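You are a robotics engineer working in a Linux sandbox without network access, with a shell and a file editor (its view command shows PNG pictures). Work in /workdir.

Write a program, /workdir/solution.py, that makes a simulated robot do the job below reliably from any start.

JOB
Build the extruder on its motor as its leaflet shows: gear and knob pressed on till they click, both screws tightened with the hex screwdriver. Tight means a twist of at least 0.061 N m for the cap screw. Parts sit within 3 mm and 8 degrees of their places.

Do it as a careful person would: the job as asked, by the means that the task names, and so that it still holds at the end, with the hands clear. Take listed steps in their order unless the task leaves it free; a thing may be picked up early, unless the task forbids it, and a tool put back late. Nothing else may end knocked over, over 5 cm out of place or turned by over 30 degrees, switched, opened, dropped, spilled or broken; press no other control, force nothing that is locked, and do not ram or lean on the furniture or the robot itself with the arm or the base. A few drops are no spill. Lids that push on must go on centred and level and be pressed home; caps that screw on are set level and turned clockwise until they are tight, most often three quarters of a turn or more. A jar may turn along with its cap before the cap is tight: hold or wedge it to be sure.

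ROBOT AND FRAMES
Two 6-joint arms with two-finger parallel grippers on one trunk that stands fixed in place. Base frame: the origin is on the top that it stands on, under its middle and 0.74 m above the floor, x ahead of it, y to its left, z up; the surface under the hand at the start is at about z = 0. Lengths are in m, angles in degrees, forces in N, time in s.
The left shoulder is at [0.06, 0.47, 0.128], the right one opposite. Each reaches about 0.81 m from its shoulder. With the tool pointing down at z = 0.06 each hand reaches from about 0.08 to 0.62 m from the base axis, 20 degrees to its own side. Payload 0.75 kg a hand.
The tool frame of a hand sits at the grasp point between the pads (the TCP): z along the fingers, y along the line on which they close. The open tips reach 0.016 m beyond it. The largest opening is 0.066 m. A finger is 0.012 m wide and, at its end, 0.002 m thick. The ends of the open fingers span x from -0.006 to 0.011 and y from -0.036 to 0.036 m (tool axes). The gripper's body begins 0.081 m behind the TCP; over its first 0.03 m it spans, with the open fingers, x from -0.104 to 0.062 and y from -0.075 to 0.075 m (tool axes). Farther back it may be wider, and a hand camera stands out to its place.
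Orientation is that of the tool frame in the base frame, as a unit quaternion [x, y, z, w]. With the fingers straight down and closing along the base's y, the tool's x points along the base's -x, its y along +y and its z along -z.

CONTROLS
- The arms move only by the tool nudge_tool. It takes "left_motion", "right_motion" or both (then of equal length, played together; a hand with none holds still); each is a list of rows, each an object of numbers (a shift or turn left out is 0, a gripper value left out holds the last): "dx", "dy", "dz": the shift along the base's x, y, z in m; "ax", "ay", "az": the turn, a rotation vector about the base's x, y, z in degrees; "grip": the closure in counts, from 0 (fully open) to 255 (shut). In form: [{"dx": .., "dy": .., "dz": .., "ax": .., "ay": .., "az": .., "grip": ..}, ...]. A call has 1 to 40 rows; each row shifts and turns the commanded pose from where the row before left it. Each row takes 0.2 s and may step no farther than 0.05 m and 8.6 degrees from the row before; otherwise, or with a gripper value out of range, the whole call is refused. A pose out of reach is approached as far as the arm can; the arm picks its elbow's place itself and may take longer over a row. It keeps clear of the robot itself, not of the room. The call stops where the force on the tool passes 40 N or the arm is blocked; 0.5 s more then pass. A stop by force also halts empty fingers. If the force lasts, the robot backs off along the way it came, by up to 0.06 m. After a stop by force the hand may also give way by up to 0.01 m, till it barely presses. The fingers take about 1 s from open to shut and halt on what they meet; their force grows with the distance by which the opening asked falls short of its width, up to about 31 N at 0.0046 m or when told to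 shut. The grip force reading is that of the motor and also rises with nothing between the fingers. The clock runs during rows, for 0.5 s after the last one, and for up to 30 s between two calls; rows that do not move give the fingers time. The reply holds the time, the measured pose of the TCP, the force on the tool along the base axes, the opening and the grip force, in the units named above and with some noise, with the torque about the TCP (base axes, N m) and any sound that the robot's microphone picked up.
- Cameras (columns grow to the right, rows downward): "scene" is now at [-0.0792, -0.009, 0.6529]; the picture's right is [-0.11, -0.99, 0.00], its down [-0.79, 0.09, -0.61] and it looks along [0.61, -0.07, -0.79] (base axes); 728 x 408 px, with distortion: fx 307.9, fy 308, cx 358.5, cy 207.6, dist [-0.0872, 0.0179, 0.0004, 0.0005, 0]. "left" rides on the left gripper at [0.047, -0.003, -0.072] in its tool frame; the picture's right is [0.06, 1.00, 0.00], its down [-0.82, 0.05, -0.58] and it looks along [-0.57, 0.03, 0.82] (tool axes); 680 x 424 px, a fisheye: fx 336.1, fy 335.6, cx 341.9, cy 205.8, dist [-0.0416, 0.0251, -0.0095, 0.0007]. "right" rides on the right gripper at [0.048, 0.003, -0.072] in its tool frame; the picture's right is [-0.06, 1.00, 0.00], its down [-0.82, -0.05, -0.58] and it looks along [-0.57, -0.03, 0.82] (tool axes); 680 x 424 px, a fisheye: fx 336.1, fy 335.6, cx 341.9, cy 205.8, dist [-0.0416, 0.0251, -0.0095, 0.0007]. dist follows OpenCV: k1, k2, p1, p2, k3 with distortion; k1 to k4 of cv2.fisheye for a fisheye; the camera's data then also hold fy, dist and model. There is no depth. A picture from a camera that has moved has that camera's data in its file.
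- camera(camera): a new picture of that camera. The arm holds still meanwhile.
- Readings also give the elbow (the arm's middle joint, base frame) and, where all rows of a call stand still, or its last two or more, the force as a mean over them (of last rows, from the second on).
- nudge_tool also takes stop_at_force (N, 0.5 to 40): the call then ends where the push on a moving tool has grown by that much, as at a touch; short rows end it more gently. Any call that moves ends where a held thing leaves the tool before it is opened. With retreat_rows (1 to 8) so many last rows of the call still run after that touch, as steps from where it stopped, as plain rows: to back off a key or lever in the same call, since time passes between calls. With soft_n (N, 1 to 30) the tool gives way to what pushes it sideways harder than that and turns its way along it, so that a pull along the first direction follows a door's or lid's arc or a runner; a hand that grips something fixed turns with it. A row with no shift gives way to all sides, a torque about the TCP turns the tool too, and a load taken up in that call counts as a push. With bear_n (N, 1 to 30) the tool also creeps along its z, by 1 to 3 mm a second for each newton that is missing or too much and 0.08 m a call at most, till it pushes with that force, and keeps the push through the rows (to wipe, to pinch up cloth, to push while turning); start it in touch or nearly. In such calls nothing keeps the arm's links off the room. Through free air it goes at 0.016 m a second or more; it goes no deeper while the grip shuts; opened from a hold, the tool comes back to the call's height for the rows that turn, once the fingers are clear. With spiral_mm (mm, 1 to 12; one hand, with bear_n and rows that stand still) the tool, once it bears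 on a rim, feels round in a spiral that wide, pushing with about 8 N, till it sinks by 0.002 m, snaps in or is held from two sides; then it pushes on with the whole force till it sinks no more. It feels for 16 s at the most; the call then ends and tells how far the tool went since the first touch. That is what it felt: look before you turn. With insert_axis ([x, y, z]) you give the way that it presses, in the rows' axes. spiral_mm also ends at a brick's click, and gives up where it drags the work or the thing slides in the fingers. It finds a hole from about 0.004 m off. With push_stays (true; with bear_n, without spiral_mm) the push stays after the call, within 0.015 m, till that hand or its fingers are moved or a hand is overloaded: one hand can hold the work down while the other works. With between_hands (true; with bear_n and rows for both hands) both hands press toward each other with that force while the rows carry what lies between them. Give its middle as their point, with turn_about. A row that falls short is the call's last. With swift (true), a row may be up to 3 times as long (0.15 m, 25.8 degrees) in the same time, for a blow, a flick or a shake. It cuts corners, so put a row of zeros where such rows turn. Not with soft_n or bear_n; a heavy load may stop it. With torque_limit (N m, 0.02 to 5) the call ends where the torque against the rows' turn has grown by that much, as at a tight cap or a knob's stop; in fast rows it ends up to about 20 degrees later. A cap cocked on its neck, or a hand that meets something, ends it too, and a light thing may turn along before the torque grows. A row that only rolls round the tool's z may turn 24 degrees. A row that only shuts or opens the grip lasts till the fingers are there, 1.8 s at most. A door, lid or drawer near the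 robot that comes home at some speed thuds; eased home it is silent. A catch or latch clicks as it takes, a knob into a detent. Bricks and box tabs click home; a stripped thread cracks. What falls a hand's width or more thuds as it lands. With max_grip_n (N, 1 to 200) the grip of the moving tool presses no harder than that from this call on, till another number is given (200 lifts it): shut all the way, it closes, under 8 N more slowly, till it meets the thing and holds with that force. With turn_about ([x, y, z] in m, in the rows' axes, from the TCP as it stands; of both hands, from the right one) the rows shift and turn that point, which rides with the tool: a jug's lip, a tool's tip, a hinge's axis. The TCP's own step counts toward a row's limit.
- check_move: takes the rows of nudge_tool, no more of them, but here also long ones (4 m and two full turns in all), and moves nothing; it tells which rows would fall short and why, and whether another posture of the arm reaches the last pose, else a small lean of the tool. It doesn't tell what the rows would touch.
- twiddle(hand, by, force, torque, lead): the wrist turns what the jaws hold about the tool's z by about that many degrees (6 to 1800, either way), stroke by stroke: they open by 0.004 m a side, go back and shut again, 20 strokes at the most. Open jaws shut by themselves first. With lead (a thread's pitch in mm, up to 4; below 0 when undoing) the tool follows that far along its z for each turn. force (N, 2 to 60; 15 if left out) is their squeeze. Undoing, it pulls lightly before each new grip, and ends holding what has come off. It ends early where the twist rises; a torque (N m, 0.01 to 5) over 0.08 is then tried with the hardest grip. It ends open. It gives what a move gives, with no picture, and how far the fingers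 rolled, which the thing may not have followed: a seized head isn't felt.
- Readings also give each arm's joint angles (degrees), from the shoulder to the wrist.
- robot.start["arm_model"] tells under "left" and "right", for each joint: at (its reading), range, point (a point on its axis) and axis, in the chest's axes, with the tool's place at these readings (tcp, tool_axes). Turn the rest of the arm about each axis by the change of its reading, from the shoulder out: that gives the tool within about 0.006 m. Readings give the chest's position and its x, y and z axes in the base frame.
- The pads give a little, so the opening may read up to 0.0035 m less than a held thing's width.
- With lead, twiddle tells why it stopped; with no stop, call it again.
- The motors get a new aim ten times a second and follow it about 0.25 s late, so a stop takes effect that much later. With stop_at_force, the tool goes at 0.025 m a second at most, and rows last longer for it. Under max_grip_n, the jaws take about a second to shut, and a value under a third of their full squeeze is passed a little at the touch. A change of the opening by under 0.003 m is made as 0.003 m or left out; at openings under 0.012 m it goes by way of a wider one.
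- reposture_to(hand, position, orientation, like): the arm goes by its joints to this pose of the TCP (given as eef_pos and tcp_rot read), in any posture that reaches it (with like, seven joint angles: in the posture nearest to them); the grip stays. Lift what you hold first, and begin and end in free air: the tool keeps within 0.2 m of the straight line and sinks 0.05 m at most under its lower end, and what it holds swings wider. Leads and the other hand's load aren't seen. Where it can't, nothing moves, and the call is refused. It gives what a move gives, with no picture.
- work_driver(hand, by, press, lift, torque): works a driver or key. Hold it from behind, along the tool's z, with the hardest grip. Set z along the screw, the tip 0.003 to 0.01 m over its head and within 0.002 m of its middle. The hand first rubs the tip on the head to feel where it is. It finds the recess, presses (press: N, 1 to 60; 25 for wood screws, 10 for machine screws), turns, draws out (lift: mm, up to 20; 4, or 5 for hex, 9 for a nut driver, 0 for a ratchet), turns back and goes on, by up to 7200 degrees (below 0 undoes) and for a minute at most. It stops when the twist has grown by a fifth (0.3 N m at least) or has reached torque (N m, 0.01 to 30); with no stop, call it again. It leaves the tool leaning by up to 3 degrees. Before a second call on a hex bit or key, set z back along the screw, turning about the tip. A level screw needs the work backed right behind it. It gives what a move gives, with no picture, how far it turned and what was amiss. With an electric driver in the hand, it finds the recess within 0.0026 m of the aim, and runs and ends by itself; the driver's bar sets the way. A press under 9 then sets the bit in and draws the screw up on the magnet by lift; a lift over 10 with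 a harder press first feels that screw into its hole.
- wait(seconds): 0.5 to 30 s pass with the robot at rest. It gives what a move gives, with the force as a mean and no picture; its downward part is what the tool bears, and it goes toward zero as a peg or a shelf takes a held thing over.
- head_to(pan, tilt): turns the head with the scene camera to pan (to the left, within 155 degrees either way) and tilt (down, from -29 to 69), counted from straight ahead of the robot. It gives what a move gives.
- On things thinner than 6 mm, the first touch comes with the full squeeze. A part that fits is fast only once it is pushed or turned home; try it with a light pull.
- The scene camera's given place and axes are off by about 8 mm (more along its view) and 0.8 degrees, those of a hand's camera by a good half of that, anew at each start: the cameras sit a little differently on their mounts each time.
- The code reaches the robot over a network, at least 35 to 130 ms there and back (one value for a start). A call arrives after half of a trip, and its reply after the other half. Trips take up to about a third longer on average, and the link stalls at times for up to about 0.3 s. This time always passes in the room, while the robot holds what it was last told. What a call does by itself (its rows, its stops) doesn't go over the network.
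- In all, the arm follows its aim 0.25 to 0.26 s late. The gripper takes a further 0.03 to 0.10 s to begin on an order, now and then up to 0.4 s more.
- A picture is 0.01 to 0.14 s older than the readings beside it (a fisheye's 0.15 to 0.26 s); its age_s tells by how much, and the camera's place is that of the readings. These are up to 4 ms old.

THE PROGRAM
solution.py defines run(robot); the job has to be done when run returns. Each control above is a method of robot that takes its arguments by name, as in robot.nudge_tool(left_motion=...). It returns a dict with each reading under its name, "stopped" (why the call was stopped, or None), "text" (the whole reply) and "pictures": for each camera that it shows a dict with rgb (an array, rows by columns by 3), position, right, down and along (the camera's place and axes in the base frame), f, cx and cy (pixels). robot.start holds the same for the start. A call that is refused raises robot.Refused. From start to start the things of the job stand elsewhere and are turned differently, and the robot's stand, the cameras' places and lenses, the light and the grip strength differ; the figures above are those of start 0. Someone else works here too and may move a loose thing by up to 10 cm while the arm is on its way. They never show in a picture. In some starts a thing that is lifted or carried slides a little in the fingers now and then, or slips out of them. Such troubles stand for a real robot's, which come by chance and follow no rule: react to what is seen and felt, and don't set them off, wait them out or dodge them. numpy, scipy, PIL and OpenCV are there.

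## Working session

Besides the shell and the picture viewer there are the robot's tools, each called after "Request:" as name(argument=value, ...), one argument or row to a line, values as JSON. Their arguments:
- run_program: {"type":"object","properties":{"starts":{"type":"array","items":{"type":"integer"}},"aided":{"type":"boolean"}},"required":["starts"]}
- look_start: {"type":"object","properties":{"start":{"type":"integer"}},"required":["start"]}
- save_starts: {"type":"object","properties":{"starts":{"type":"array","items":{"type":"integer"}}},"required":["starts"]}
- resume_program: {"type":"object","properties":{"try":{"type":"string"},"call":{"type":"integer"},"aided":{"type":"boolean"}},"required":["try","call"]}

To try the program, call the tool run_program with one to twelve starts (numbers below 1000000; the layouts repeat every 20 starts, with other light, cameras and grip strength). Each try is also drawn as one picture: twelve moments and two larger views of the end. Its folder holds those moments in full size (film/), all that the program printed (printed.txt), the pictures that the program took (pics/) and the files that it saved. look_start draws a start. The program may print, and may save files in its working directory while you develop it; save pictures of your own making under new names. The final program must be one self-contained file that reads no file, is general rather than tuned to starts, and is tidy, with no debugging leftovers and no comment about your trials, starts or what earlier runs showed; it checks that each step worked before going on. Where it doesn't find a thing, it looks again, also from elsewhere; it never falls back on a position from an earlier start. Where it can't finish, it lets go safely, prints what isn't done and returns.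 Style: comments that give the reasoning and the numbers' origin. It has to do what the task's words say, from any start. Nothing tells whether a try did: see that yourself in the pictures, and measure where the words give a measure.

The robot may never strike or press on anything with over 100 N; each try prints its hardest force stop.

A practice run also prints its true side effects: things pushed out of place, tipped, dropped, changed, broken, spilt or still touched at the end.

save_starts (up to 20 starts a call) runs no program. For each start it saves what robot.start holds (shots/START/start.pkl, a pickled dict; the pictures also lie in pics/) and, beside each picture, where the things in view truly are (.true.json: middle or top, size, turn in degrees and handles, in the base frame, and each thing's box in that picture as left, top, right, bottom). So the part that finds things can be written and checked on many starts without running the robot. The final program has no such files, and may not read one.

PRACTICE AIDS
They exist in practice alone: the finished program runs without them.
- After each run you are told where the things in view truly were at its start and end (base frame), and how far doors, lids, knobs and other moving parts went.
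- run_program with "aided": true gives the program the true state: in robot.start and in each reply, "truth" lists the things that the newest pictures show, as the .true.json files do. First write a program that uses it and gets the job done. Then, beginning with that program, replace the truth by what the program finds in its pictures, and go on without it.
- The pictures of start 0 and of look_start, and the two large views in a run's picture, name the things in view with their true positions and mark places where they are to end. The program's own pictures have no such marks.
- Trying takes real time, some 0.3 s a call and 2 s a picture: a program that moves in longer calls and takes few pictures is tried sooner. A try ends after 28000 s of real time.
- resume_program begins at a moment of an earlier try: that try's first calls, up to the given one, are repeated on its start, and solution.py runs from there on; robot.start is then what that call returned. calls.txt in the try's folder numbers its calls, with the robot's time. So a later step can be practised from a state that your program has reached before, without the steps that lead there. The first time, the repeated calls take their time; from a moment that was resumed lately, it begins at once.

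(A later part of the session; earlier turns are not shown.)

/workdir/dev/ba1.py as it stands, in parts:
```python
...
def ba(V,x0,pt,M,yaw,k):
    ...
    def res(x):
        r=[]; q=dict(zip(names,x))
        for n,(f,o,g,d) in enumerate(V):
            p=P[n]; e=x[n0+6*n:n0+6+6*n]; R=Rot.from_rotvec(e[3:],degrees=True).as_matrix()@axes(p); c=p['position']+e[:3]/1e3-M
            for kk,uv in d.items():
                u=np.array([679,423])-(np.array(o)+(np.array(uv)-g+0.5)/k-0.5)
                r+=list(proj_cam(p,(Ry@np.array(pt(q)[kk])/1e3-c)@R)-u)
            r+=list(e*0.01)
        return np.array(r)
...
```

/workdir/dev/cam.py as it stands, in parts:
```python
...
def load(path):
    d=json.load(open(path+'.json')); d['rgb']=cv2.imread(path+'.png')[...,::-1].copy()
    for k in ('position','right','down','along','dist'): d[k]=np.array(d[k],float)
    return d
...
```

View /workdir/dev/a.png

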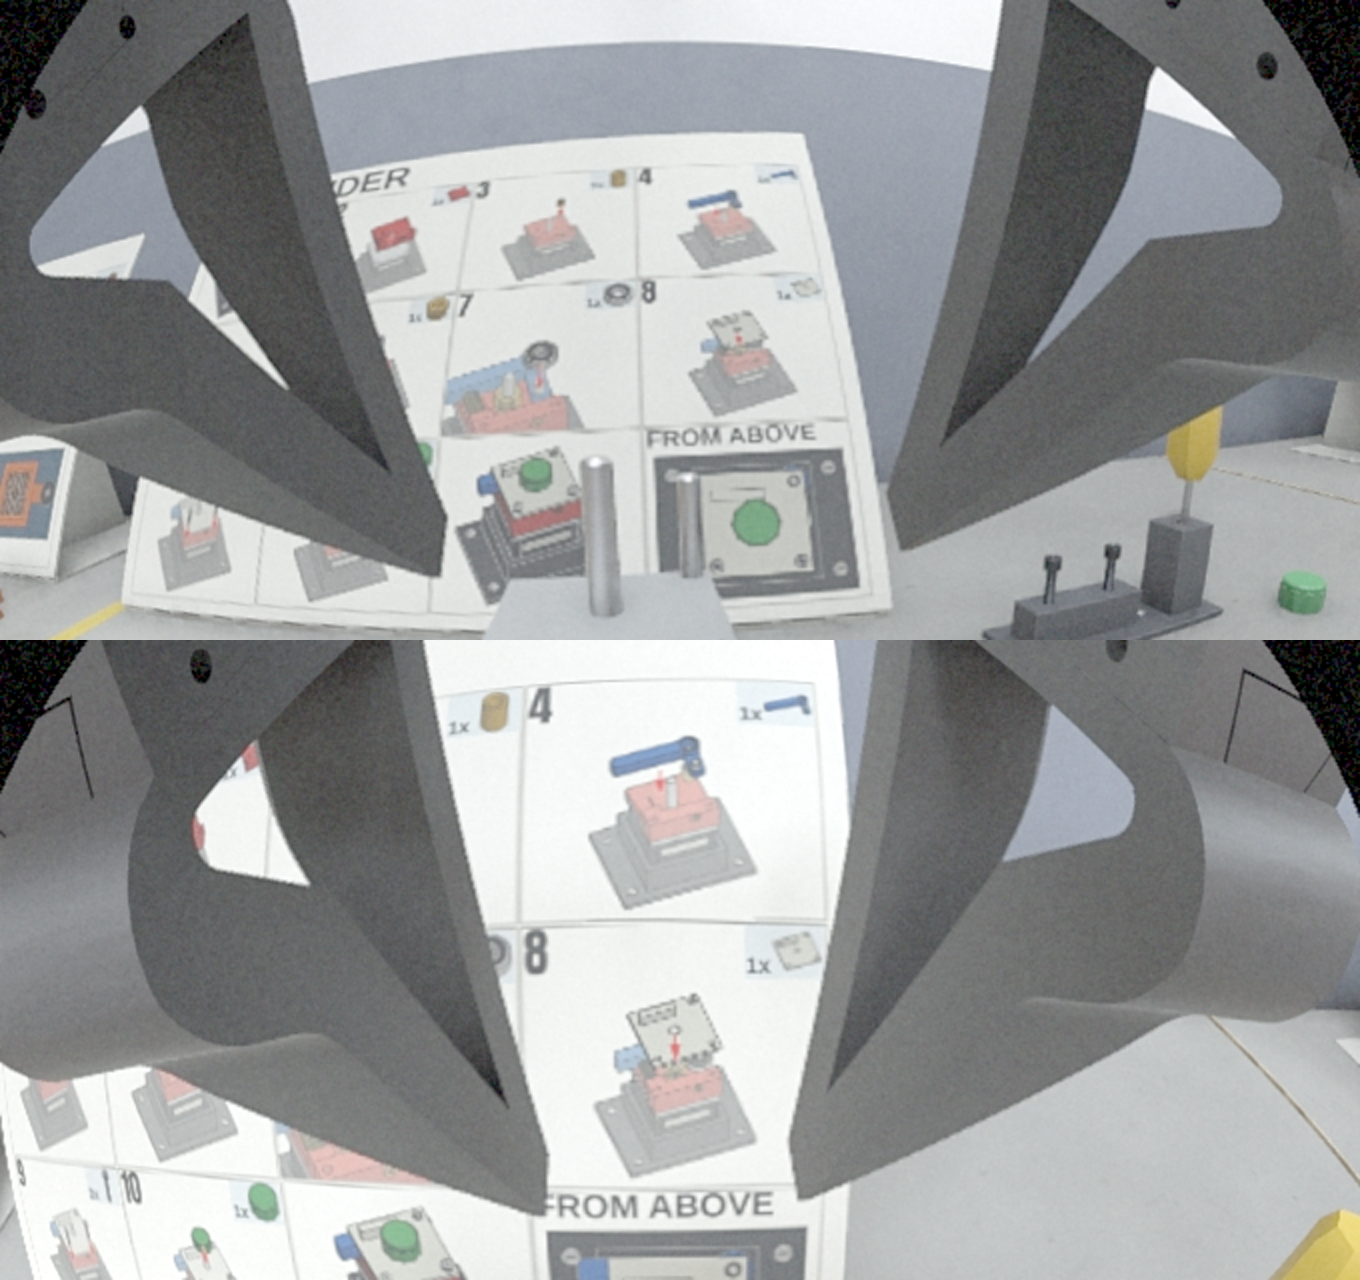

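```bash
cd /workdir; mkdir -p src; cat > src/10_math.py <<'E'
import cv2
import numpy as np
from scipy.spatial.transform import Rotation

# Lengths are in mm and angles in degrees throughout; only the calls to the robot use metres.
# A pose is a 4 x 4 matrix that takes points from a thing's own frame into its parent's.


def turn(vector):
    """Rotation matrix of a rotation vector in degrees."""
    return cv2.Rodrigues(np.radians(np.asarray(vector, float)))[0]


def turn_of(matrix):
    return Rotation.from_matrix(matrix[:3, :3]).as_rotvec(degrees=True)


def pose(place=(0, 0, 0), rotation=np.eye(3)):
    result = np.eye(4)
    result[:3, :3], result[:3, 3] = rotation, place
    return result


def upright(x, y, z=0.0, yaw=0.0):
    return pose((x, y, z), turn((0, 0, yaw)))


def twist(six):
    """Pose of a shift and a rotation vector."""
    return pose(six[:3], turn(six[3:]))


def twist_of(matrix):
    return np.r_[matrix[:3, 3], turn_of(matrix)]


def inverse(matrix):
    return pose(-matrix[:3, 3] @ matrix[:3, :3], matrix[:3, :3].T)


def moved(matrix, points):
    return np.asarray(points, float) @ matrix[:3, :3].T + matrix[:3, 3]


def yaw_of(matrix):
    return np.degrees(np.arctan2(matrix[1, 0], matrix[0, 0]))


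def tilt_of(matrix):
    return np.degrees(np.arccos(np.clip(matrix[2, 2], -1, 1)))


def wrapped(angle, period=360.0):
    return (angle + period / 2) % period - period / 2


def length(vectors):
    return np.linalg.norm(vectors, axis=-1)


def unit(vectors):
    return vectors / np.maximum(length(vectors), 1e-9)[..., None]
E
cat > src/20_shape.py <<'E'


# ---------------------------------------------------------------------------------------------
# Shapes: what the things look like, as edges to find and as solids that hide them
# ---------------------------------------------------------------------------------------------

class Shape:
    """A rigid thing made of boxes and of cylinders along its z, with marks drawn on its faces."""

    def __init__(self, boxes=(), posts=(), rings=(), lines=(), spacing=1.5):
        self.boxes = [np.reshape(np.array(b, float), (3, 2)).T for b in boxes]   # x0 x1 y0 y1 z0 z1
        self.posts = [np.array(p, float) for p in posts]                         # x y radius z0 z1
        self.spacing = spacing
        parts = [self._box_edge(b, axis, i, j) for b in self.boxes
                 for axis in range(3) for i in (0, 1) for j in (0, 1)]
        for x, y, radius, low, high in self.posts:
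            parts += [self._circle(x, y, radius, low, -1), self._circle(x, y, radius, high, 1)]
        points, along, one, other = (np.concatenate(c) for c in zip(*parts)) if parts else np.zeros((4, 0, 3))
        # Where two solids are flush or run into each other there is no edge to see.
        real = ~np.any([self.holds(points + 0.15 * (a * one + b * other))
                        for a, b in ((1, 1), (1, -1), (-1, 1))], axis=0)
        parts = [(points[real], along[real], one[real], other[real])]
        parts += [self._circle(x, y, radius, z, 0) for x, y, radius, z in rings]
        parts += [self._line(a, b, np.zeros(3), np.zeros(3)) for a, b in lines]
        self.points, self.along, self.one, self.other = (np.concatenate(c) for c in zip(*parts))

    def _line(self, start, end, one, other):
        start, end = np.array(start, float), np.array(end, float)
        count = max(1, int(length(end - start) / self.spacing))
        points = start + (np.arange(count)[:, None] + 0.5) / count * (end - start)
        return (points, *(np.tile(v, (count, 1)) for v in (unit(end - start), one, other)))

    def _box_edge(self, box, axis, i, j):
        a, b = (axis + 1) % 3, (axis + 2) % 3
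        ends = box.copy()
        ends[:, a], ends[:, b] = box[i, a], box[j, b]
        return self._line(*ends, np.eye(3)[a] * (2 * i - 1), np.eye(3)[b] * (2 * j - 1))

    def _circle(self, x, y, radius, z, face):
        count = max(16, int(2 * np.pi * radius / self.spacing))
        angle = np.arange(count) * 2 * np.pi / count
        out = np.c_[np.cos(angle), np.sin(angle), np.zeros(count)]
        return ([x, y, z] + radius * out, np.cross([0, 0, 1], out),
                out * abs(face), np.tile([0.0, 0.0, face], (count, 1)))

    def holds(self, points, margin=0.0):
        """Which of the points lie in a solid that is grown by the margin."""
        inside = np.zeros(len(points), bool)
        for low, high in self.boxes:
            inside |= np.all((points > low - margin) & (points < high + margin), axis=1)
        for x, y, radius, low, high in self.posts:
            inside |= ((length(points[:, :2] - (x, y)) < radius + margin)
                       & (points[:, 2] > low - margin) & (points[:, 2] < high + margin))
        return inside

    def hides(self, points, eye, margin=-0.05):
        """Which of the points have one of the solids between them and the eye."""
        way = eye - points
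        way[np.abs(way) < 1e-9] = 1e-9
        hidden = np.zeros(len(points), bool)
        for low, high in self.boxes:
            a, b = (low - margin - points) / way, (high + margin - points) / way
            hidden |= np.maximum(np.minimum(a, b).max(1), 0) < np.minimum(np.maximum(a, b).min(1), 1)
        for x, y, radius, low, high in self.posts:
            off, square = points[:, :2] - (x, y), np.sum(way[:, :2] ** 2, 1)
            nearest = -np.sum(off * way[:, :2], 1) / square
            half = np.sqrt(np.maximum(nearest ** 2 - (np.sum(off ** 2, 1) - (radius + margin) ** 2) / square, 0))
            a, b = (low - margin - points[:, 2]) / way[:, 2], (high + margin - points[:, 2]) / way[:, 2]
            hidden |= (np.maximum(np.maximum(np.minimum(a, b), nearest - half), 0)
                       < np.minimum(np.minimum(np.maximum(a, b), nearest + half), 1))
        return hidden

    def edges(self, eye):
        """Edge points, their directions, whether each is seen from the eye, and whether it is a fold
        between two faces in view, which has less contrast than an outline."""
        way = unit(eye - self.points)
        one, other = np.sum(way * self.one, 1), np.sum(way * self.other, 1)
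        points, along = [self.points], [self.along]
        faces, fold = [np.maximum(one, other) >= 0], [(one > 0) & (other > 0)]
        for x, y, radius, low, high in self.posts:
            off = eye[:2] - (x, y)
            for side in (1, -1):
                angle = np.arctan2(off[1], off[0]) + side * np.arccos(min(1.0, radius / max(length(off), 1e-6)))
                at = (x + radius * np.cos(angle), y + radius * np.sin(angle))
                line = self._line((*at, low), (*at, high), np.zeros(3), np.zeros(3))
                points.append(line[0])
                along.append(line[1])
                faces.append(np.full(len(line[0]), length(off) > 1.5 * radius))
                fold.append(np.zeros(len(line[0]), bool))
        points, along, faces, fold = map(np.concatenate, (points, along, faces, fold))
        return points, along, faces & ~self.hides(points, eye), fold
E
cat > src/30_view.py <<'E'


# ---------------------------------------------------------------------------------------------
# Pictures: projecting shapes into them and fitting a shape's pose to the edges seen
# ---------------------------------------------------------------------------------------------

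class View:
    """One picture with its lens. Poses handed to it are in the camera's frame."""

    def __init__(self, picture):
        self.rgb = np.ascontiguousarray(picture['rgb'])
        self.size = np.array(self.rgb.shape[1::-1])
        self.focal = np.array([picture['f'], picture['fy']], float)
        self.centre = np.array([picture['cx'], picture['cy']], float)
        self.dist = np.array(picture['dist'], float)
        self.fisheye = picture['model'] == 'fisheye'
        u, _, v = np.linalg.svd(np.array([picture['right'], picture['down'], picture['along']], float).T)
        self.told = pose(1000 * np.array(picture['position'], float), u @ v)
        self.smooth = cv2.GaussianBlur(self.rgb.astype(np.float32), (0, 0), 0.7)
        self.free = np.ones(self.rgb.shape[:2], np.uint8)
        if self.fisheye:
            # The lens's picture ends in a black circle about 1.03 focal lengths from its middle.
            self.free[:] = 0
            cv2.circle(self.free, tuple(int(c) for c in self.centre), int(self.focal[0]), 1, -1)
        self.free[:3] = self.free[-3:] = self.free[:, :3] = self.free[:, -3:] = 0
        self._maps = None

    def project(self, points):
        k = self.dist
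        if self.fisheye:
            off = length(points[..., :2])
            angle = np.arctan2(off, points[..., 2])
            s = angle ** 2
            scale = angle * (1 + s * (k[0] + s * (k[1] + s * (k[2] + s * k[3])))) / np.maximum(off, 1e-9)
            flat = points[..., :2] * scale[..., None]
        else:
            flat = points[..., :2] / np.maximum(points[..., 2:], 1.0)
            x, y, s = flat[..., 0], flat[..., 1], np.sum(flat ** 2, -1)
            flat = (flat * (1 + s * (k[0] + s * (k[1] + s * k[4])))[..., None]
                    + np.stack([2 * k[2] * x * y + k[3] * (s + 2 * x * x), k[2] * (s + 2 * y * y) + 2 * k[3] * x * y], -1))
        return flat * self.focal + self.centre

    def rays(self, pixels):
        flat = ((np.reshape(pixels, (-1, 1, 2)) - self.centre) / self.focal).astype(float)
        undo = cv2.fisheye.undistortPoints if self.fisheye else cv2.undistortPoints
        return unit(np.c_[undo(flat, np.eye(3), self.dist)[:, 0], np.ones(len(flat))])

    def shows(self, pixels):
        """Which pixels lie in the picture and clear of the fingers."""
        at = np.clip(np.round(pixels), 0, self.size - 1).astype(int)
        return self.free[at[..., 1], at[..., 0]] > 0

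    def colours(self, pixels):
        pixels = np.float32(pixels)
        return cv2.remap(self.smooth, pixels[..., 0], pixels[..., 1], cv2.INTER_CUBIC, borderMode=cv2.BORDER_REPLICATE)

    def outline(self, shape, at, others=()):
        """The shape's edge points in view: in its own frame, as pixels, and the edges' normals."""
        points, along, seen, fold = shape.edges(inverse(at)[:3, 3])
        for other, other_at in others:
            into = inverse(other_at)
            seen &= ~other.hides(moved(into @ at, points), into[:3, 3], 0.7)
        pixels = self.project(moved(at, points))
        step = self.project(moved(at, points + 0.1 * along)) - pixels
        # An edge that points almost at the camera has no direction in the picture.
        seen &= self.shows(pixels) & (length(step) * length(moved(at, points)) > 0.025 * self.focal[0])
        points, pixels, fold = points[seen], pixels[seen], fold[seen]
        normals = unit(step[seen]) @ [[0, 1], [-1, 0]]
        # A fold within a few pixels of a parallel outline cannot be told from it.
        gaps = pixels[fold, None] - pixels[None, ~fold]
        close = (np.sum(gaps ** 2, -1) < 12) & (np.abs(normals[fold] @ normals[~fold].T) > 0.95)
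        keep = np.ones(len(points), bool)
        keep[fold] = ~close.any(1)
        return points[keep], pixels[keep], normals[keep]

    def nearest_edges(self, pixels, normals, spread):
        """How far along each normal the likeliest edge lies, and a weight for how clear it is."""
        offsets = np.arange(-np.ceil(2.5 * spread) - 1.5, np.ceil(2.5 * spread) + 1.6, 0.5)
        line = pixels[:, None] + offsets[:, None] * normals[:, None]
        sideways = normals[:, None] @ [[0, 1], [-1, 0]]
        colours = (self.colours(line - sideways) + self.colours(line) + self.colours(line + sideways)) / 3
        slope = length(colours[:, 2:] - colours[:, :-2])
        # Steps count in relation to the brightness, so that dark things on dark count too.
        contrast = (slope / (length(colours[:, 1:-1]) + 70))[:, 1:-1]
        left, middle, right = slope[:, :-2], slope[:, 1:-1], slope[:, 2:]
        peak = (middle >= left) & (middle > right) & self.shows(line[:, 2:-2])
        places = offsets[2:-2] + 0.25 * (right - left) / np.maximum(2 * middle - left - right, 1e-6)
        clear = peak * contrast ** 2 / (contrast ** 2 + 0.045 ** 2)
        best = np.arange(len(pixels)), np.argmax(clear * np.exp(-0.5 * (places / spread) ** 2), axis=1)
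        return np.where(clear[best] > 0, places[best], 0.0), clear[best]

    def fit(self, shape, start, expected, sigmas, others=(), spreads=(4, 3, 2, 1.5, 1, 1)):
        """Moves the pose from the start till the shape's edges lie on the picture's. The sigmas (shift
        and turn, in the shape's axes) say how far from the expected pose it may be."""
        at, prior = start, np.diag(1 / np.square(sigmas))
        for spread in spreads:
            points, pixels, normals = self.outline(shape, at, others)
            if len(points) < 8:
                return Fit(at, 0.0, 0, np.zeros((6, 6)))
            found, clear = self.nearest_edges(pixels, normals, spread)
            slopes = np.stack([np.sum((self.project(moved(at @ twist(0.01 * step), points)) - pixels) * normals, 1)
                               for step in np.eye(6)], 1) / 0.01
            away, step = twist_of(inverse(expected) @ at), np.zeros(6)
            for _ in range(3):
                # Neighbouring points err together, so each counts as good to a pixel only.
                weight = clear / (1 + ((found - slopes @ step) / (0.6 * spread)) ** 2) ** 2
                information = slopes.T @ (slopes * weight[:, None])
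                step = np.linalg.solve(information + prior, slopes.T @ (weight * found) - prior @ away)
            at = at @ twist(step)
        support = clear * np.exp(-0.5 * ((found - slopes @ step) / 0.8) ** 2)
        return Fit(at, float(support.mean()), len(points), information)

    def direction_maps(self):
        """For eight directions, how clear an edge across that direction lies at each pixel."""
        if self._maps is None:
            across, down = (cv2.Sobel(self.smooth, cv2.CV_32F, i, 1 - i, scale=0.125) for i in (1, 0))
            xx, xy, yy = (np.einsum('ijk,ijk->ij', a, b) for a, b in ((across, across), (across, down), (down, down)))
            energy = xx + yy + 1e-6
            contrast = energy / (np.sqrt(np.einsum('ijk,ijk->ij', self.smooth, self.smooth)) + 70) ** 2
            clear = contrast / (contrast + 0.045 ** 2) * self.free
            self._maps = []
            for angle in np.arange(8) * np.pi / 8:
                c, s = float(np.cos(angle)), float(np.sin(angle))
                share = (c * c * xx + 2 * c * s * xy + s * s * yy) / energy
                self._maps.append(cv2.GaussianBlur(np.float32(clear * share ** 4), (0, 0), 1.0))
        return self._maps

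    def shifts(self, shape, at, reach, others=(), count=2):
        """Slides the shape's outline over the picture, up to reach pixels, and gives the best poses."""
        _, pixels, normals = self.outline(shape, at, others)
        if len(pixels) < 8:
            return []
        maps, total = self.direction_maps(), np.zeros((2 * reach + 1,) * 2, np.float32)
        kinds = np.round(np.arctan2(normals[:, 1], normals[:, 0]) * 8 / np.pi).astype(int) % 8
        every = max(1, len(pixels) // 150)
        for (u, v), kind in zip(np.round(pixels[::every]).astype(int), kinds[::every]):
            patch = maps[kind][max(v - reach, 0):v + reach + 1, max(u - reach, 0):u + reach + 1]
            top, left = max(reach - v, 0), max(reach - u, 0)
            total[top:top + patch.shape[0], left:left + patch.shape[1]] += patch
        middle, results = pixels.mean(0), []
        for _ in range(count):
            _, score, _, (u, v) = cv2.minMaxLoc(total)
            cv2.circle(total, (u, v), 5, 0, -1)
            before, after = self.rays([middle, middle + (u - reach, v - reach)])
            swing = pose(rotation=turn(np.degrees(np.cross(before, after))))
            results.append((score / len(pixels[::every]), pose((swing @ at)[:3, 3], at[:3, :3])))
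        return results

    def find(self, shape, starts, sigmas, reach, others=(), tries=4):
        """The best fit that any of the starting poses leads to."""
        leads = [(score, at, start) for start in starts for score, at in self.shifts(shape, start, reach, others)]
        leads.sort(key=lambda lead: -lead[0])
        fits = [self.fit(shape, at, start, sigmas, others) for _, at, start in leads[:tries]]
        return max(fits, key=lambda fit: fit.score, default=Fit(starts[0], 0.0, 0, np.zeros((6, 6))))


class Fit:
    """A fitted pose, the share of its edge points that the picture bears out, their number, and
    the inverse covariance that the picture alone gives."""

    def __init__(self, at, score, count, information):
        self.at, self.score, self.count, self.information = at, score, count, information
E
cat > dev/lib.py <<'E'
import glob, json, pickle, sys, os, time
for f in sorted(glob.glob('/workdir/src/*.py')):
    exec(compile(open(f).read(), f, 'exec'))
np.set_printoptions(precision=2, suppress=True, linewidth=180)
def loadpic(path):
    path = path.replace('.png', '')
    d = json.load(open(path + '.json')); d['rgb'] = cv2.imread(path + '.png')[..., ::-1].copy(); return d
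def runpics(run): return [f for f in sorted(glob.glob(f'/workdir/runs/{run}*/pics/*.png'), key=lambda f: int(os.path.basename(f).split('_')[0])) if not os.path.basename(f).startswith('000')]
def draw(v, items, k=3, size=None, gain=1.3, centre=None, others=()):
    pts = [v.outline(s, at, [o for o in list(items) + list(others) if o[1] is not at])[1] for s, at in items]
    allp = np.concatenate(pts) if pts else np.zeros((0, 2))
    c = centre if centre is not None else ((allp.min(0) + allp.max(0)) / 2 if len(allp) else v.centre)
    size = size or 480 // k
    o = np.round(np.array(c) - size / 2).astype(int)
    im = cv2.copyMakeBorder(v.rgb, 400, 400, 400, 400, cv2.BORDER_CONSTANT)[o[1] + 400:o[1] + 400 + size, o[0] + 400:o[0] + 400 + size]
    im = cv2.resize((255 * (im / 255.) ** (1 / gain)).astype(np.uint8), None, fx=k, fy=k, interpolation=cv2.INTER_CUBIC)
    for p, col in zip(pts, [(0, 255, 0), (255, 0, 255), (0, 255, 255), (255, 255, 0), (255, 128, 0)] * 4):
        for q in p: cv2.circle(im, tuple(np.round(((q - o + 0.5) * k - 0.5) * 16).astype(int)), 14, col, -1, cv2.LINE_AA, 4)
    return np.ascontiguousarray(im[::-1, ::-1, ::-1] if v.fisheye else im[..., ::-1])
def label(im, s): cv2.putText(im, str(s), (4, 16), 0, 0.5, (0, 255, 255), 1, cv2.LINE_AA); return im
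def grid(ims, cols, out='/workdir/dev/a.png'):
    ims = list(ims)
    while len(ims) % cols: ims.append(np.zeros_like(ims[0]))
    cv2.imwrite(out, np.vstack([np.hstack(ims[i:i + cols]) for i in range(0, len(ims), cols)]))
E
cat > dev/fing.py <<'E'
from lib import *
from scipy.optimize import least_squares
# finger outline from hand-picked corners, refined on edges
b=runpics('005')
V=[View(loadpic(f)) for f in b[13:19]]; W=[66,50,35,25.2,13.9,6.1]
NOM={'left':pose((47,-3,-72),np.array([[0.06,1,0],[-.82,.05,-.58],[-.57,.03,.82]]).T),'right':pose((48,3,-72),np.array([[-0.06,1,0],[-.82,-.05,-.58],[-.57,-.03,.82]]).T)}
def told_mount(st,h):
    p=st['pictures'][h]; v=View(p); T=pose(1000*np.array(st[h+'_eef_pos']),Rotation.from_quat(st[h+'_tcp_rot']).as_matrix())
    return inverse(T)@v.told
if __name__=='__main__':
  for h in ('left','right'):
    Ms=np.array([twist_of(told_mount(pickle.load(open(f'../shots/{s}/start.pkl','rb')),h)) for s in range(20)])
    print(h,Ms.mean(0),Ms.std(0))
  for s in range(6):
    p=pickle.load(open(f'../shots/{s}/start.pkl','rb'))['pictures']
    print([(k,p[k]['f'],p[k]['cx'],p[k]['cy'],p[k]['dist'][0],p[k]['rgb'].shape[:2]) for k in p])
  st=pickle.load(open(f'../shots/0/start.pkl','rb')); M=told_mount(st,'right')
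  # picked points (flipped, x2): view0 and view2
  pk={0:dict(AL=(446,517),BL=(440,577),AR=(888,492),BR=(900,550),CL=(292,12),CR=(1003,8),DL=(60,437),DR=(1340,378)),
      2:dict(AL=(548,516),BL=(545,575),AR=(790,500),BR=(799,559),CL=(424,5),CR=(877,5),DL=(165,428),DR=(1183,377))}
  def uv(p): return np.array([679,423])-((np.array(p)+0.5)/2-0.5)
  def res(x):
    Mi=inverse(M@twist(x[:6])); A,B,C,D=x[6:].reshape(4,3); r=list(x[:6]/[3,3,3,.4,.4,.4]*0.5)
    for i,d in pk.items():
        for k,p in d.items():
            s=1 if k[1]=='L' else -1
            f=lambda P:V[i].project(moved(Mi,np.array([P[0],s*(P[1]+W[i]/2),P[2]])))
            if k[0] in 'AB': r+=list(f(A if k[0]=='A' else B)-uv(p))
            else:
                a,c=(A,C) if k[0]=='C' else (B+[0,2,0],D)
                L=np.array([f(a+t*(c-a)) for t in np.linspace(0,1.6,400)]); dd=length(L-uv(p)); j=min(dd.argmin(),398); t=unit(L[j+1]-L[j]); r.append(t[0]*(uv(p)-L[j])[1]-t[1]*(uv(p)-L[j])[0])
    r+=[(C[2]+40),(D[2]+30)]
    return np.array(r)
  s=least_squares(res,np.r_[np.zeros(6),-5,0,16,8,0,16,-18,1,-40,20,14,-30],diff_step=1e-3)
  print(s.x[:6],s.x[6:].reshape(4,3),s.fun)
E
cd dev; python3 fing.py
```

```text
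left [ 47.31  -2.89 -72.88 -28.07 -26.41  83.61] [0.34 0.46 0.23 0.07 0.06 0.05]
right [ 47.19   2.71 -70.69 -26.85 -28.54  90.24] [0.76 0.61 1.05 0.07 0.05 0.06]
[('scene', 307.9, 358.5, 207.6, np.float64(-0.0872), (408, 728)), ('right', 336.1, 341.9, 205.8, np.float64(-0.0416), (424, 680)), ('left', 336.1, 341.9, 205.8, np.float64(-0.0416), (424, 680))]
[('scene', 372.9, 358.5, 207.6, np.float64(-0.0872), (408, 728)), ('right', 336.1, 341.9, 205.8, np.float64(-0.0416), (424, 680)), ('left', 336.1, 341.9, 205.8, np.float64(-0.0416), (424, 680))]
[('scene', 335.5, 358.5, 207.6, np.float64(-0.0872), (408, 728)), ('right', 336.1, 341.9, 205.8, np.float64(-0.0416), (424, 680)), ('left', 336.1, 341.9, 205.8, np.float64(-0.0416), (424, 680))]
[('scene', 376.8, 358.5, 207.6, np.float64(-0.0872), (408, 728)), ('right', 336.1, 341.9, 205.8, np.float64(-0.0416), (424, 680)), ('left', 336.1, 341.9, 205.8, np.float64(-0.0416), (424, 680))]
[('scene', 286.0, 358.5, 207.6, np.float64(-0.0872), (408, 728)), ('right', 336.1, 341.9, 205.8, np.float64(-0.0416), (424, 680)), ('left', 336.1, 341.9, 205.8, np.float64(-0.0416), (424, 680))]
[('scene', 294.7, 358.5, 207.6, np.float64(-0.0872), (408, 728)), ('right', 336.1, 341.9, 205.8, np.float64(-0.0416), (424, 680)), ('left', 336.1, 341.9, 205.8, np.float64(-0.0416), (424, 680))]
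[ -1.88   8.87 -12.55  -0.14   1.03  -0.62] [[  0.77   0.09  -1.9 ]
 [  9.92   0.27  -0.99]
 [-12.89   3.83 -39.92]
 [ 18.45   6.79 -29.65]] [-0.31  1.48 -2.09 -0.17  1.28 -0.78 -0.51  1.63 -0.16  2.54 -0.68 -2.34 -0.39 -1.95 -1.08 -1.1   4.64  3.79  0.36  2.02  0.54  1.53  0.29 -1.31  0.65 -1.5   0.02 -0.   -1.31
 -1.09  0.08  0.35]
```

```bash
cd /workdir/dev; cat > fing2.py <<'E'
from fing import *
st=pickle.load(open(f'../shots/0/start.pkl','rb')); M=told_mount(st,'right')
pk={0:dict(AL=(446,517),BL=(440,577),AR=(888,492),BR=(900,550),CL=(292,12),CR=(1003,8),DL=(60,437),DR=(1340,378)),
      2:dict(AL=(548,516),BL=(545,575),AR=(790,500),BR=(799,559),CL=(424,5),CR=(877,5),DL=(165,428),DR=(1183,377))}
def uv(p): return np.array([679,423])-((np.array(p)+0.5)/2-0.5)
def res(x):
    Mi=inverse(M@twist(x[:6])); A,B,C,D=x[6:18].reshape(4,3); r=list(x[:6]/[3,3,3,.4,.4,.4]*0.5)
    for i,d in pk.items():
        for k,p in d.items():
            s=1 if k[1]=='L' else -1
            g=lambda P:moved(Mi,np.array([P[0],s*(P[1]+W[i]/2),P[2]]))
            if k[0] in 'AB': r+=list(V[i].project(g(A if k[0]=='A' else B))-uv(p))
            else:
                a,c=(A,C) if k[0]=='C' else (B+[0,2,0],D)
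                r.append(336*unit(np.cross(g(a),g(c)))@V[i].rays(uv(p))[0])
    r+=[(C[2]+40),(D[2]+30)]
    return np.array(r)
s=least_squares(res,np.r_[np.zeros(6),-5,0,16,8,0,16,-18,1,-40,20,14,-30])
print(s.x[:6],s.x[6:].reshape(4,3),s.fun)
print(M)
E
python3 fing2.py
python3 -c "
from lib import *
ims=[]
for s in range(12):
  p=pickle.load(open(f'../shots/{s}/start.pkl','rb'))['pictures']
  for h in ('left','right'):
    ims.append(label(np.ascontiguousarray(p[h]['rgb'][::-1,::-1,::-1][200:320,180:500]),f'{s}{h}'))
grid(ims,4)"
```

```text
[-1.76  0.09  0.06  0.03  0.95 -0.6 ] [[  0.88   0.12  13.69]
 [  9.89   0.39  14.9 ]
 [-18.32   5.33 -40.  ]
 [ 23.55   8.92 -30.  ]] [-0.29  0.01  0.01  0.03  1.19 -0.76 -0.53  1.57 -0.31  2.48 -0.64 -2.28 -0.26 -1.86 -1.17 -1.15  4.91  4.24  0.36  1.99  0.62  1.5   0.25 -1.27  0.49 -1.43 -0.09 -0.16 -1.06
 -0.98  0.   -0.  ]
[[ -0.06  -0.82  -0.57  47.55]
 [  1.    -0.05  -0.03   2.17]
 [  0.    -0.58   0.82 -70.95]
 [  0.     0.     0.     1.  ]]
```

View /workdir/dev/a.png

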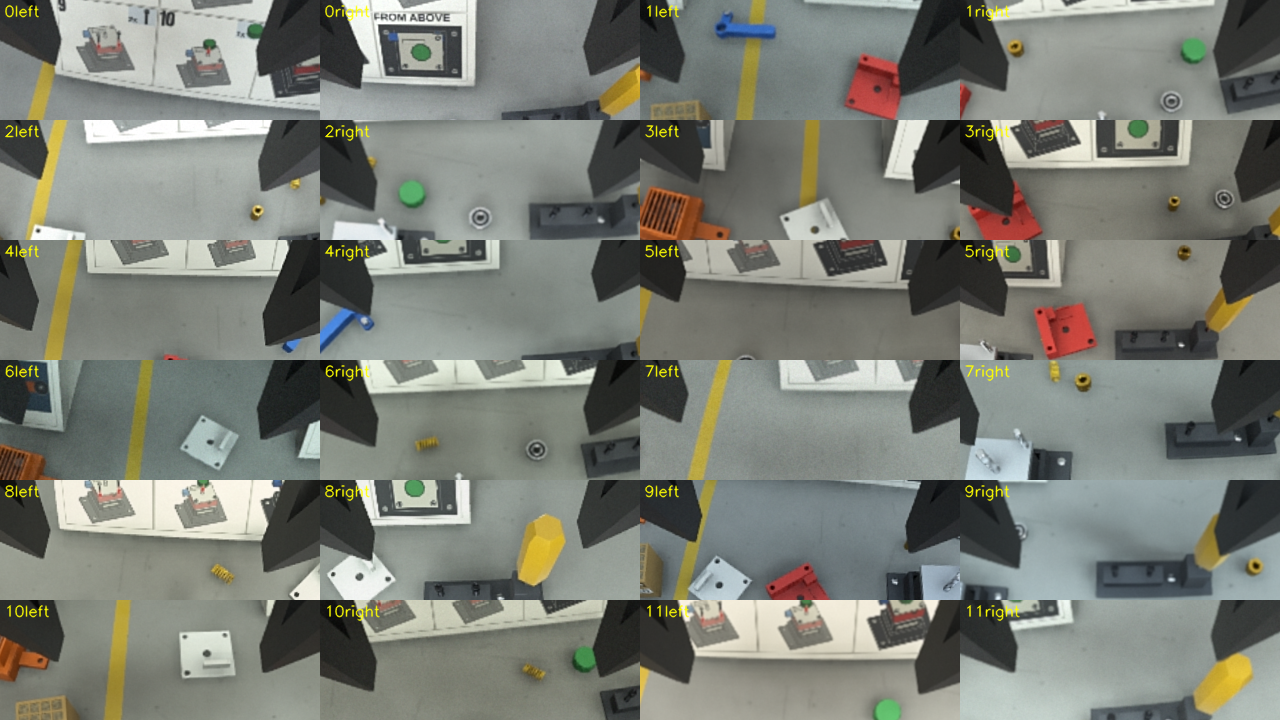

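```bash
cd /workdir/dev; cat > bundle.py <<'E'
from lib import *
from scipy.spatial import cKDTree
def bundle(build, q0, views, locals0, lsig, qsig=None, spreads=(4,3,2,1.5,1,1,1), verbose=True):
    """build(q) -> model ; views: list of (View, fn(model, q, local6)-> [(shape, at)]) """
    names=list(q0); q=np.array([q0[k] for k in names],float); qa=q.copy(); L=[np.array(l,float) for l in locals0]
    qs=np.array([(qsig or {}).get(k,2.0) for k in names]); nq=len(q); off=np.cumsum([nq]+[len(l) for l in L])
    for spread in spreads:
        qd=dict(zip(names,q)); m=build(qd)
        pert=[]
        for j in range(nq):
            qq=q.copy(); qq[j]+=0.03; qq=dict(zip(names,qq)); pert.append((build(qq),qq))
        H=np.zeros((off[-1],)*2); g=np.zeros(off[-1]); rms=[]
        for i,(v,fn) in enumerate(views):
            def out(m,qd,l,fast=False):
                items=fn(m,qd,l); o=[v.outline(s,at,[x for x in items if x[1] is not at]) for s,at in items]
                return np.concatenate([a[1] for a in o]),np.concatenate([a[2] for a in o])
            px,n=out(m,qd,L[i])
            if len(px)<5: rms.append((0,0)); continue
            d,c=v.nearest_edges(px,n,spread)
            def dist(m,qd,l):
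                p2,n2=out(m,qd,l); dd,j=cKDTree(np.c_[p2,5*n2]).query(np.c_[px,5*n]); r=np.sum((p2[j]-px)*n2[j],1); return np.where(np.abs(r)<0.5,r,0)
            J=np.zeros((len(px),off[-1]))
            for j in range(nq): J[:,j]=dist(*pert[j],L[i])/0.03
            for j in range(len(L[i])): J[:,off[i]+j]=dist(m,qd,L[i]+0.02*np.eye(len(L[i]))[j])/0.02
            w=c/(1+(d/(0.7*spread))**2)**2
            H+=J.T@(J*w[:,None]); g+=J.T@(w*d); rms.append((round(float(np.sqrt(np.sum(w*d*d)/w.sum())),2),round(float(np.mean(c*np.exp(-.5*(d/.8)**2))),2)))
        pr=np.r_[1/qs**2,np.concatenate([1/np.array(lsig[i] if isinstance(lsig,list) else lsig,float)**2 for i in range(len(L))])]
        aw=np.r_[q-qa,np.concatenate([l-l0 for l,l0 in zip(L,locals0)])]
        C=np.linalg.inv(H+np.diag(pr)); st=C@(g-pr*aw)*(1.3 if spread<2 else 1); q+=st[:nq]
        for i in range(len(L)): L[i]=L[i]+st[off[i]:off[i+1]]
    if verbose:
        print(' '.join(f'{k}={a:.2f}({b:.2f})' for k,a,b in zip(names,q,np.sqrt(np.diag(C))))); print(rms)
    return dict(zip(names,map(float,q))),L
E
cat > fing3.py <<'E'
from bundle import *
from fing import V,W,told_mount
st=pickle.load(open(f'../shots/0/start.pkl','rb')); M=told_mount(st,'right')
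def build(q):
    out=[]
    for s in (1,-1):
        A=np.array([q['ax'],s*q['ay'],q['az']]); B=np.array([q['bx'],s*q['by'],q['bz']]); B2=B+[0,s*q['t'],0]
        C=np.array([q['cx'],s*q['cy'],-40]); D=np.array([q['dx'],s*q['dy'],-20])
        out.append(Shape(lines=[(A+(C-A)*0.02,C),(A+(B-A)*0.1,A+(B-A)*0.9),(B2+(D-B2)*0.03,D)],spacing=0.7))
    return out
q0=dict(ax=0.9,ay=0.1,az=13.7,bx=9.9,by=0.3,bz=14.9,t=1.5,cx=-18.3,cy=5.3,dx=20.5,dy=7.4,e0=-1.76,e1=0,e2=0,e3=0,e4=0.95,e5=0.3)
def mk(w): return lambda m,q,l:[(m[i],inverse(M@twist([q['e%d'%j] for j in range(6)]))@pose((0,s*(w/2+l[0]),0))) for i,s in ((0,1),(1,-1))]
views=[(v,mk(w)) for v,w in zip(V,W)]
q,L=bundle(build,q0,views,[[0]]*6,(0.1,),dict(e0=3,e1=0.1,e2=0.1,e3=0.3,e4=1,e5=1,t=0.1),spreads=(5,4,3,2,2,1.5,1,1,1))
print(L)
grid([draw(v,fn(build(q),q,l),2,360,2.0,centre=(345,270)) for (v,fn),l in list(zip(views,L))[::2]],3)
E
python3 fing3.py
```

```text
ax=0.79(0.47) ay=-0.16(0.08) az=13.60(0.47) bx=10.56(0.47) by=-0.02(0.11) bz=13.99(0.52) t=1.50(0.10) cx=-18.82(0.34) cy=5.37(0.12) dx=17.50(0.32) dy=16.24(0.37) e0=0.28(0.07) e1=-0.00(0.10) e2=-0.01(0.10) e3=0.01(0.28) e4=-0.36(0.05) e5=0.18(0.02)
[(0.14, 0.94), (0.12, 0.95), (0.15, 0.95), (0.17, 0.94), (0.19, 0.93), (0.24, 0.91)]
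[array([-0.03]), array([-0.01]), array([0.02]), array([-0.06]), array([0.09]), array([-0.])]
```

View /workdir/dev/a.png

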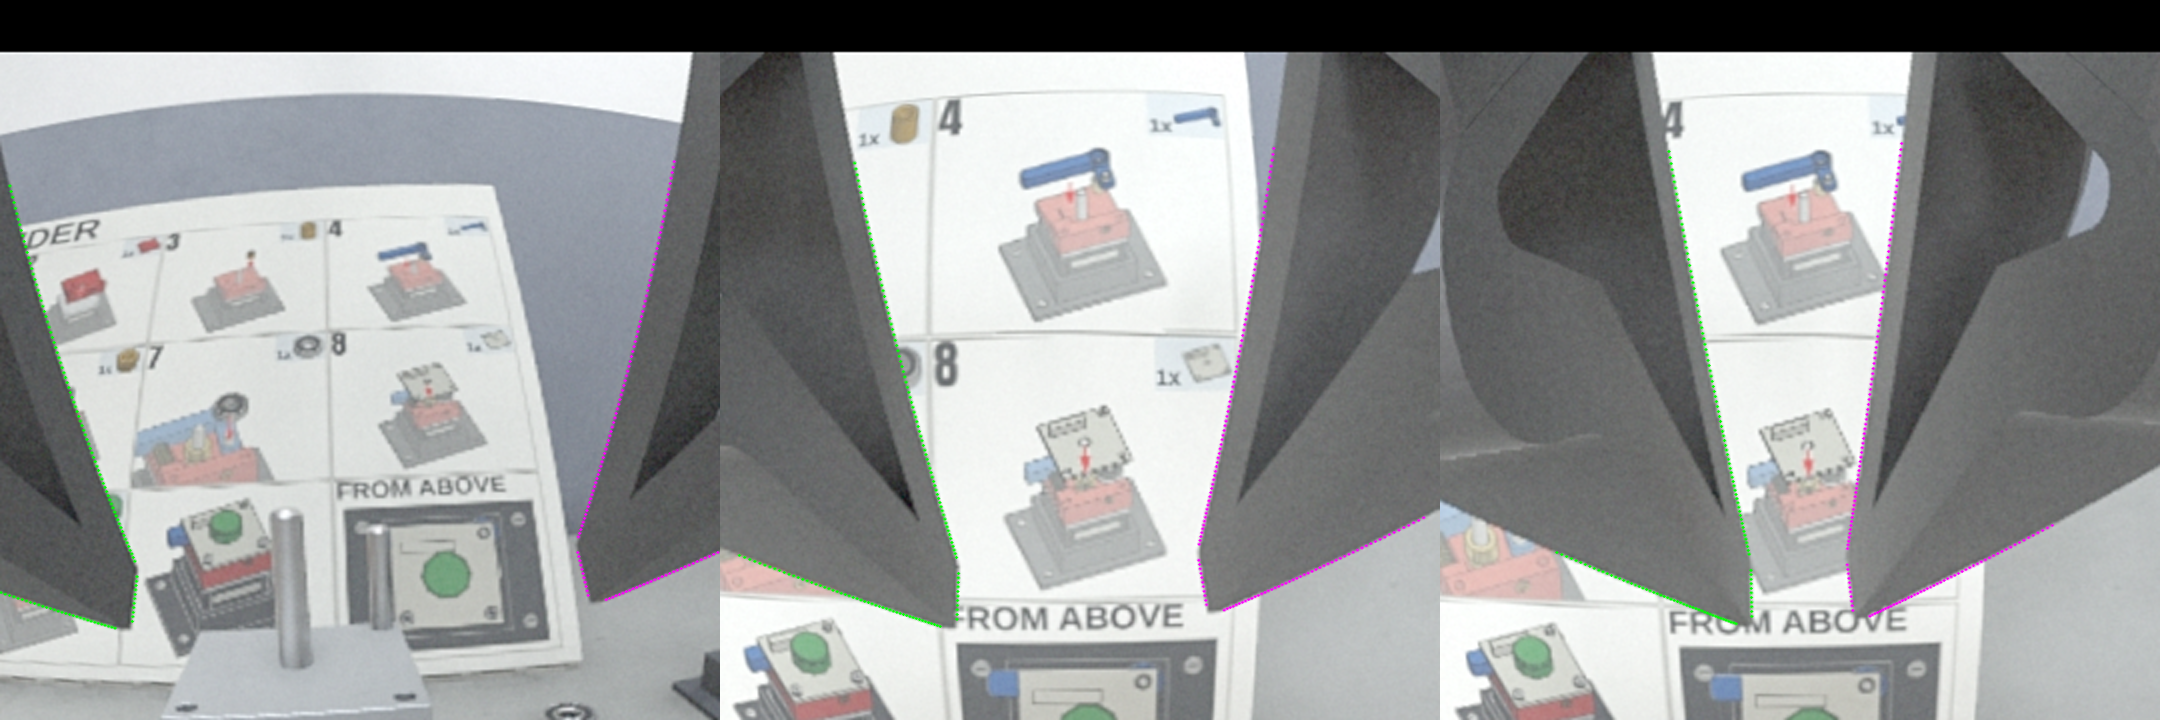

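```bash
cd /workdir/dev; cat > fing4.py <<'E'
from lib import *
from fing import told_mount
q=dict(ax=0.79,ay=-0.16,az=13.60,bx=10.56,by=-0.02,bz=13.99,t=1.5,cx=-18.82,cy=5.37,dx=17.5,dy=16.24)
def fingers(w):
    L=[]
    for s in (1,-1):
        f=lambda x,y,z:np.array([x,s*(y+w/2),z])
        A=f(q['ax'],q['ay'],q['az']);B=f(q['bx'],q['by'],q['bz']);B2=B+[0,s*1.5,0];C=f(q['cx'],q['cy'],-40);D=f(q['dx'],q['dy'],-20)
        L+=[(A,C),(A+(B-A)*.1,A+(B-A)*.9),(B2,D)]
    return Shape(lines=L,spacing=0.7)
F=fingers(66); out={'left':[],'right':[]}
for h in ('left','right'):
  Ms=np.array([twist_of(told_mount(pickle.load(open(f'../shots/{s}/start.pkl','rb')),h)) for s in range(20)]).mean(0); M=twist(Ms)
  for s in range(20):
    st=pickle.load(open(f'../shots/{s}/start.pkl','rb')); v=View(st['pictures'][h]); t=time.time()
    f=v.find(F,[inverse(M)@pose((0,0,d)) for d in (-4,0,4)],(4,4,4,.7,.7,.7),30)
    e=twist_of(M@f.at); out[h].append(e); print(h,s,e,round(f.score,2),round(time.time()-t,2),np.sqrt(np.diag(np.linalg.inv(f.information+np.diag(1/np.square((4,4,4,.7,.7,.7)))))) if s==0 else '')
  print(np.mean(out[h],0),np.std(out[h],0))
E
python3 fing4.py
```

```text
left 0 [-4.98  3.5  -2.97  0.89  0.08  2.14] 0.78 0.1 [0.06 0.05 0.13 0.13 0.14 0.1 ]
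left 1 [ 0.48  2.32  2.07  0.04  0.48 -0.16] 0.92 0.08 
left 2 [-6.42  2.51 -0.28  0.84  0.19  0.25] 0.92 0.08 
left 3 [-6.35 -2.84  1.38  0.4  -0.36 -0.11] 0.9 0.07 
left 4 [ 4.8   2.07 -1.54 -0.2   0.38  0.08] 0.91 0.08 
left 5 [-2.94  0.62 -5.   -0.02 -0.16  0.14] 0.92 0.07 
left 6 [-0.7   4.78 -6.95  0.13  0.07  0.1 ] 0.9 0.09 
left 7 [-3.52  0.54 -4.55  0.95  0.09 -0.04] 0.92 0.08 
left 8 [-1.18  0.94  2.56 -0.02  0.59  0.25] 0.94 0.08 
left 9 [-7.68 -1.36  3.42  0.17  0.11 -0.01] 0.93 0.08 
left 10 [-5.69  2.92 -3.91  1.65  0.51  2.68] 0.77 0.07 
left 11 [ 1.34 -2.09 -1.07  0.29  0.74 -0.42] 0.94 0.07 
left 12 [-5.82 -3.08  2.5   0.25  0.2  -0.  ] 0.95 0.07 
left 13 [ 1.5  -0.97  2.52  0.12  0.1  -0.04] 0.95 0.07 
left 14 [-6.72 -0.82  1.87  0.07  0.41  0.46] 0.94 0.09 
left 15 [-7.07 -2.31 -5.14  0.27 -0.26  0.08] 0.49 0.1 
left 16 [ 5.92  2.19  0.13  0.02  0.8  -0.27] 0.65 0.1 
left 17 [-3.13 -2.35 -1.86 -0.31  0.57  0.1 ] 0.93 0.1 
left 18 [-2.2  -1.23  5.63  0.05  0.31 -0.21] 0.95 0.09 
left 19 [ 3.28 -1.76 -4.38  0.84  0.28  0.12] 0.91 0.08 
[-2.36  0.18 -0.78  0.32  0.26  0.26] [4.04 2.3  3.4  0.47 0.3  0.75]
right 0 [-0.35  0.76  0.38 -0.19  0.07 -0.3 ] 0.94 0.07 [0.04 0.04 0.1  0.1  0.11 0.08]
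right 1 [-2.89  1.62  7.45 -0.1   0.12 -0.47] 0.94 0.07 
right 2 [-1.35 -1.9   4.64  0.38 -0.15  0.21] 0.89 0.07 
right 3 [ 1.75 -2.75  1.   -0.43  0.28 -0.25] 0.94 0.07 
right 4 [-3.89 -2.34 -1.14 -0.2   0.07 -0.33] 0.95 0.08 
right 5 [-4.92  0.31  1.69 -0.41  0.16 -0.11] 0.95 0.09 
right 6 [-3.52 -1.8   6.69 -0.22  0.06  0.17] 0.93 0.09 
right 7 [ 1.3   6.33 -5.32 -0.48  0.15 -0.11] 0.91 0.09 
right 8 [-2.39 -3.39 -3.93 -0.76  0.46 -2.21] 0.75 0.09 
right 9 [-2.86  2.49  3.31  0.85 -0.03  1.32] 0.7 0.08 
right 10 [-0.43 -2.71  2.01  0.11  0.7  -0.08] 0.94 0.07 
right 11 [-6.43 -3.19 -0.84 -1.23 -0.17 -2.68] 0.77 0.08 
right 12 [ 2.28  2.64  3.26  0.43  0.2  -0.64] 0.96 0.08 
right 13 [ 0.6  -1.31 -1.03 -0.37 -0.34 -0.22] 0.93 0.07 
right 14 [ 5.59 -2.36  1.63 -0.02  0.25  0.19] 0.9 0.08 
right 15 [-1.18 -1.07 -2.9  -0.3   0.39  0.13] 0.94 0.07 
right 16 [-1.72  4.1   2.14 -0.08  0.48  0.01] 0.96 0.08 
right 17 [-0.23  1.36 -0.25  0.52  0.14  0.17] 0.94 0.08 
right 18 [ 3.22  1.36 -1.   -0.6   0.05 -0.98] 0.6 0.07 
right 19 [ 5.21 -3.86 -5.59  0.28  0.02  0.42] 0.96 0.09 
[-0.61 -0.29  0.61 -0.14  0.15 -0.29] [3.11 2.72 3.46 0.47 0.24 0.85]
```

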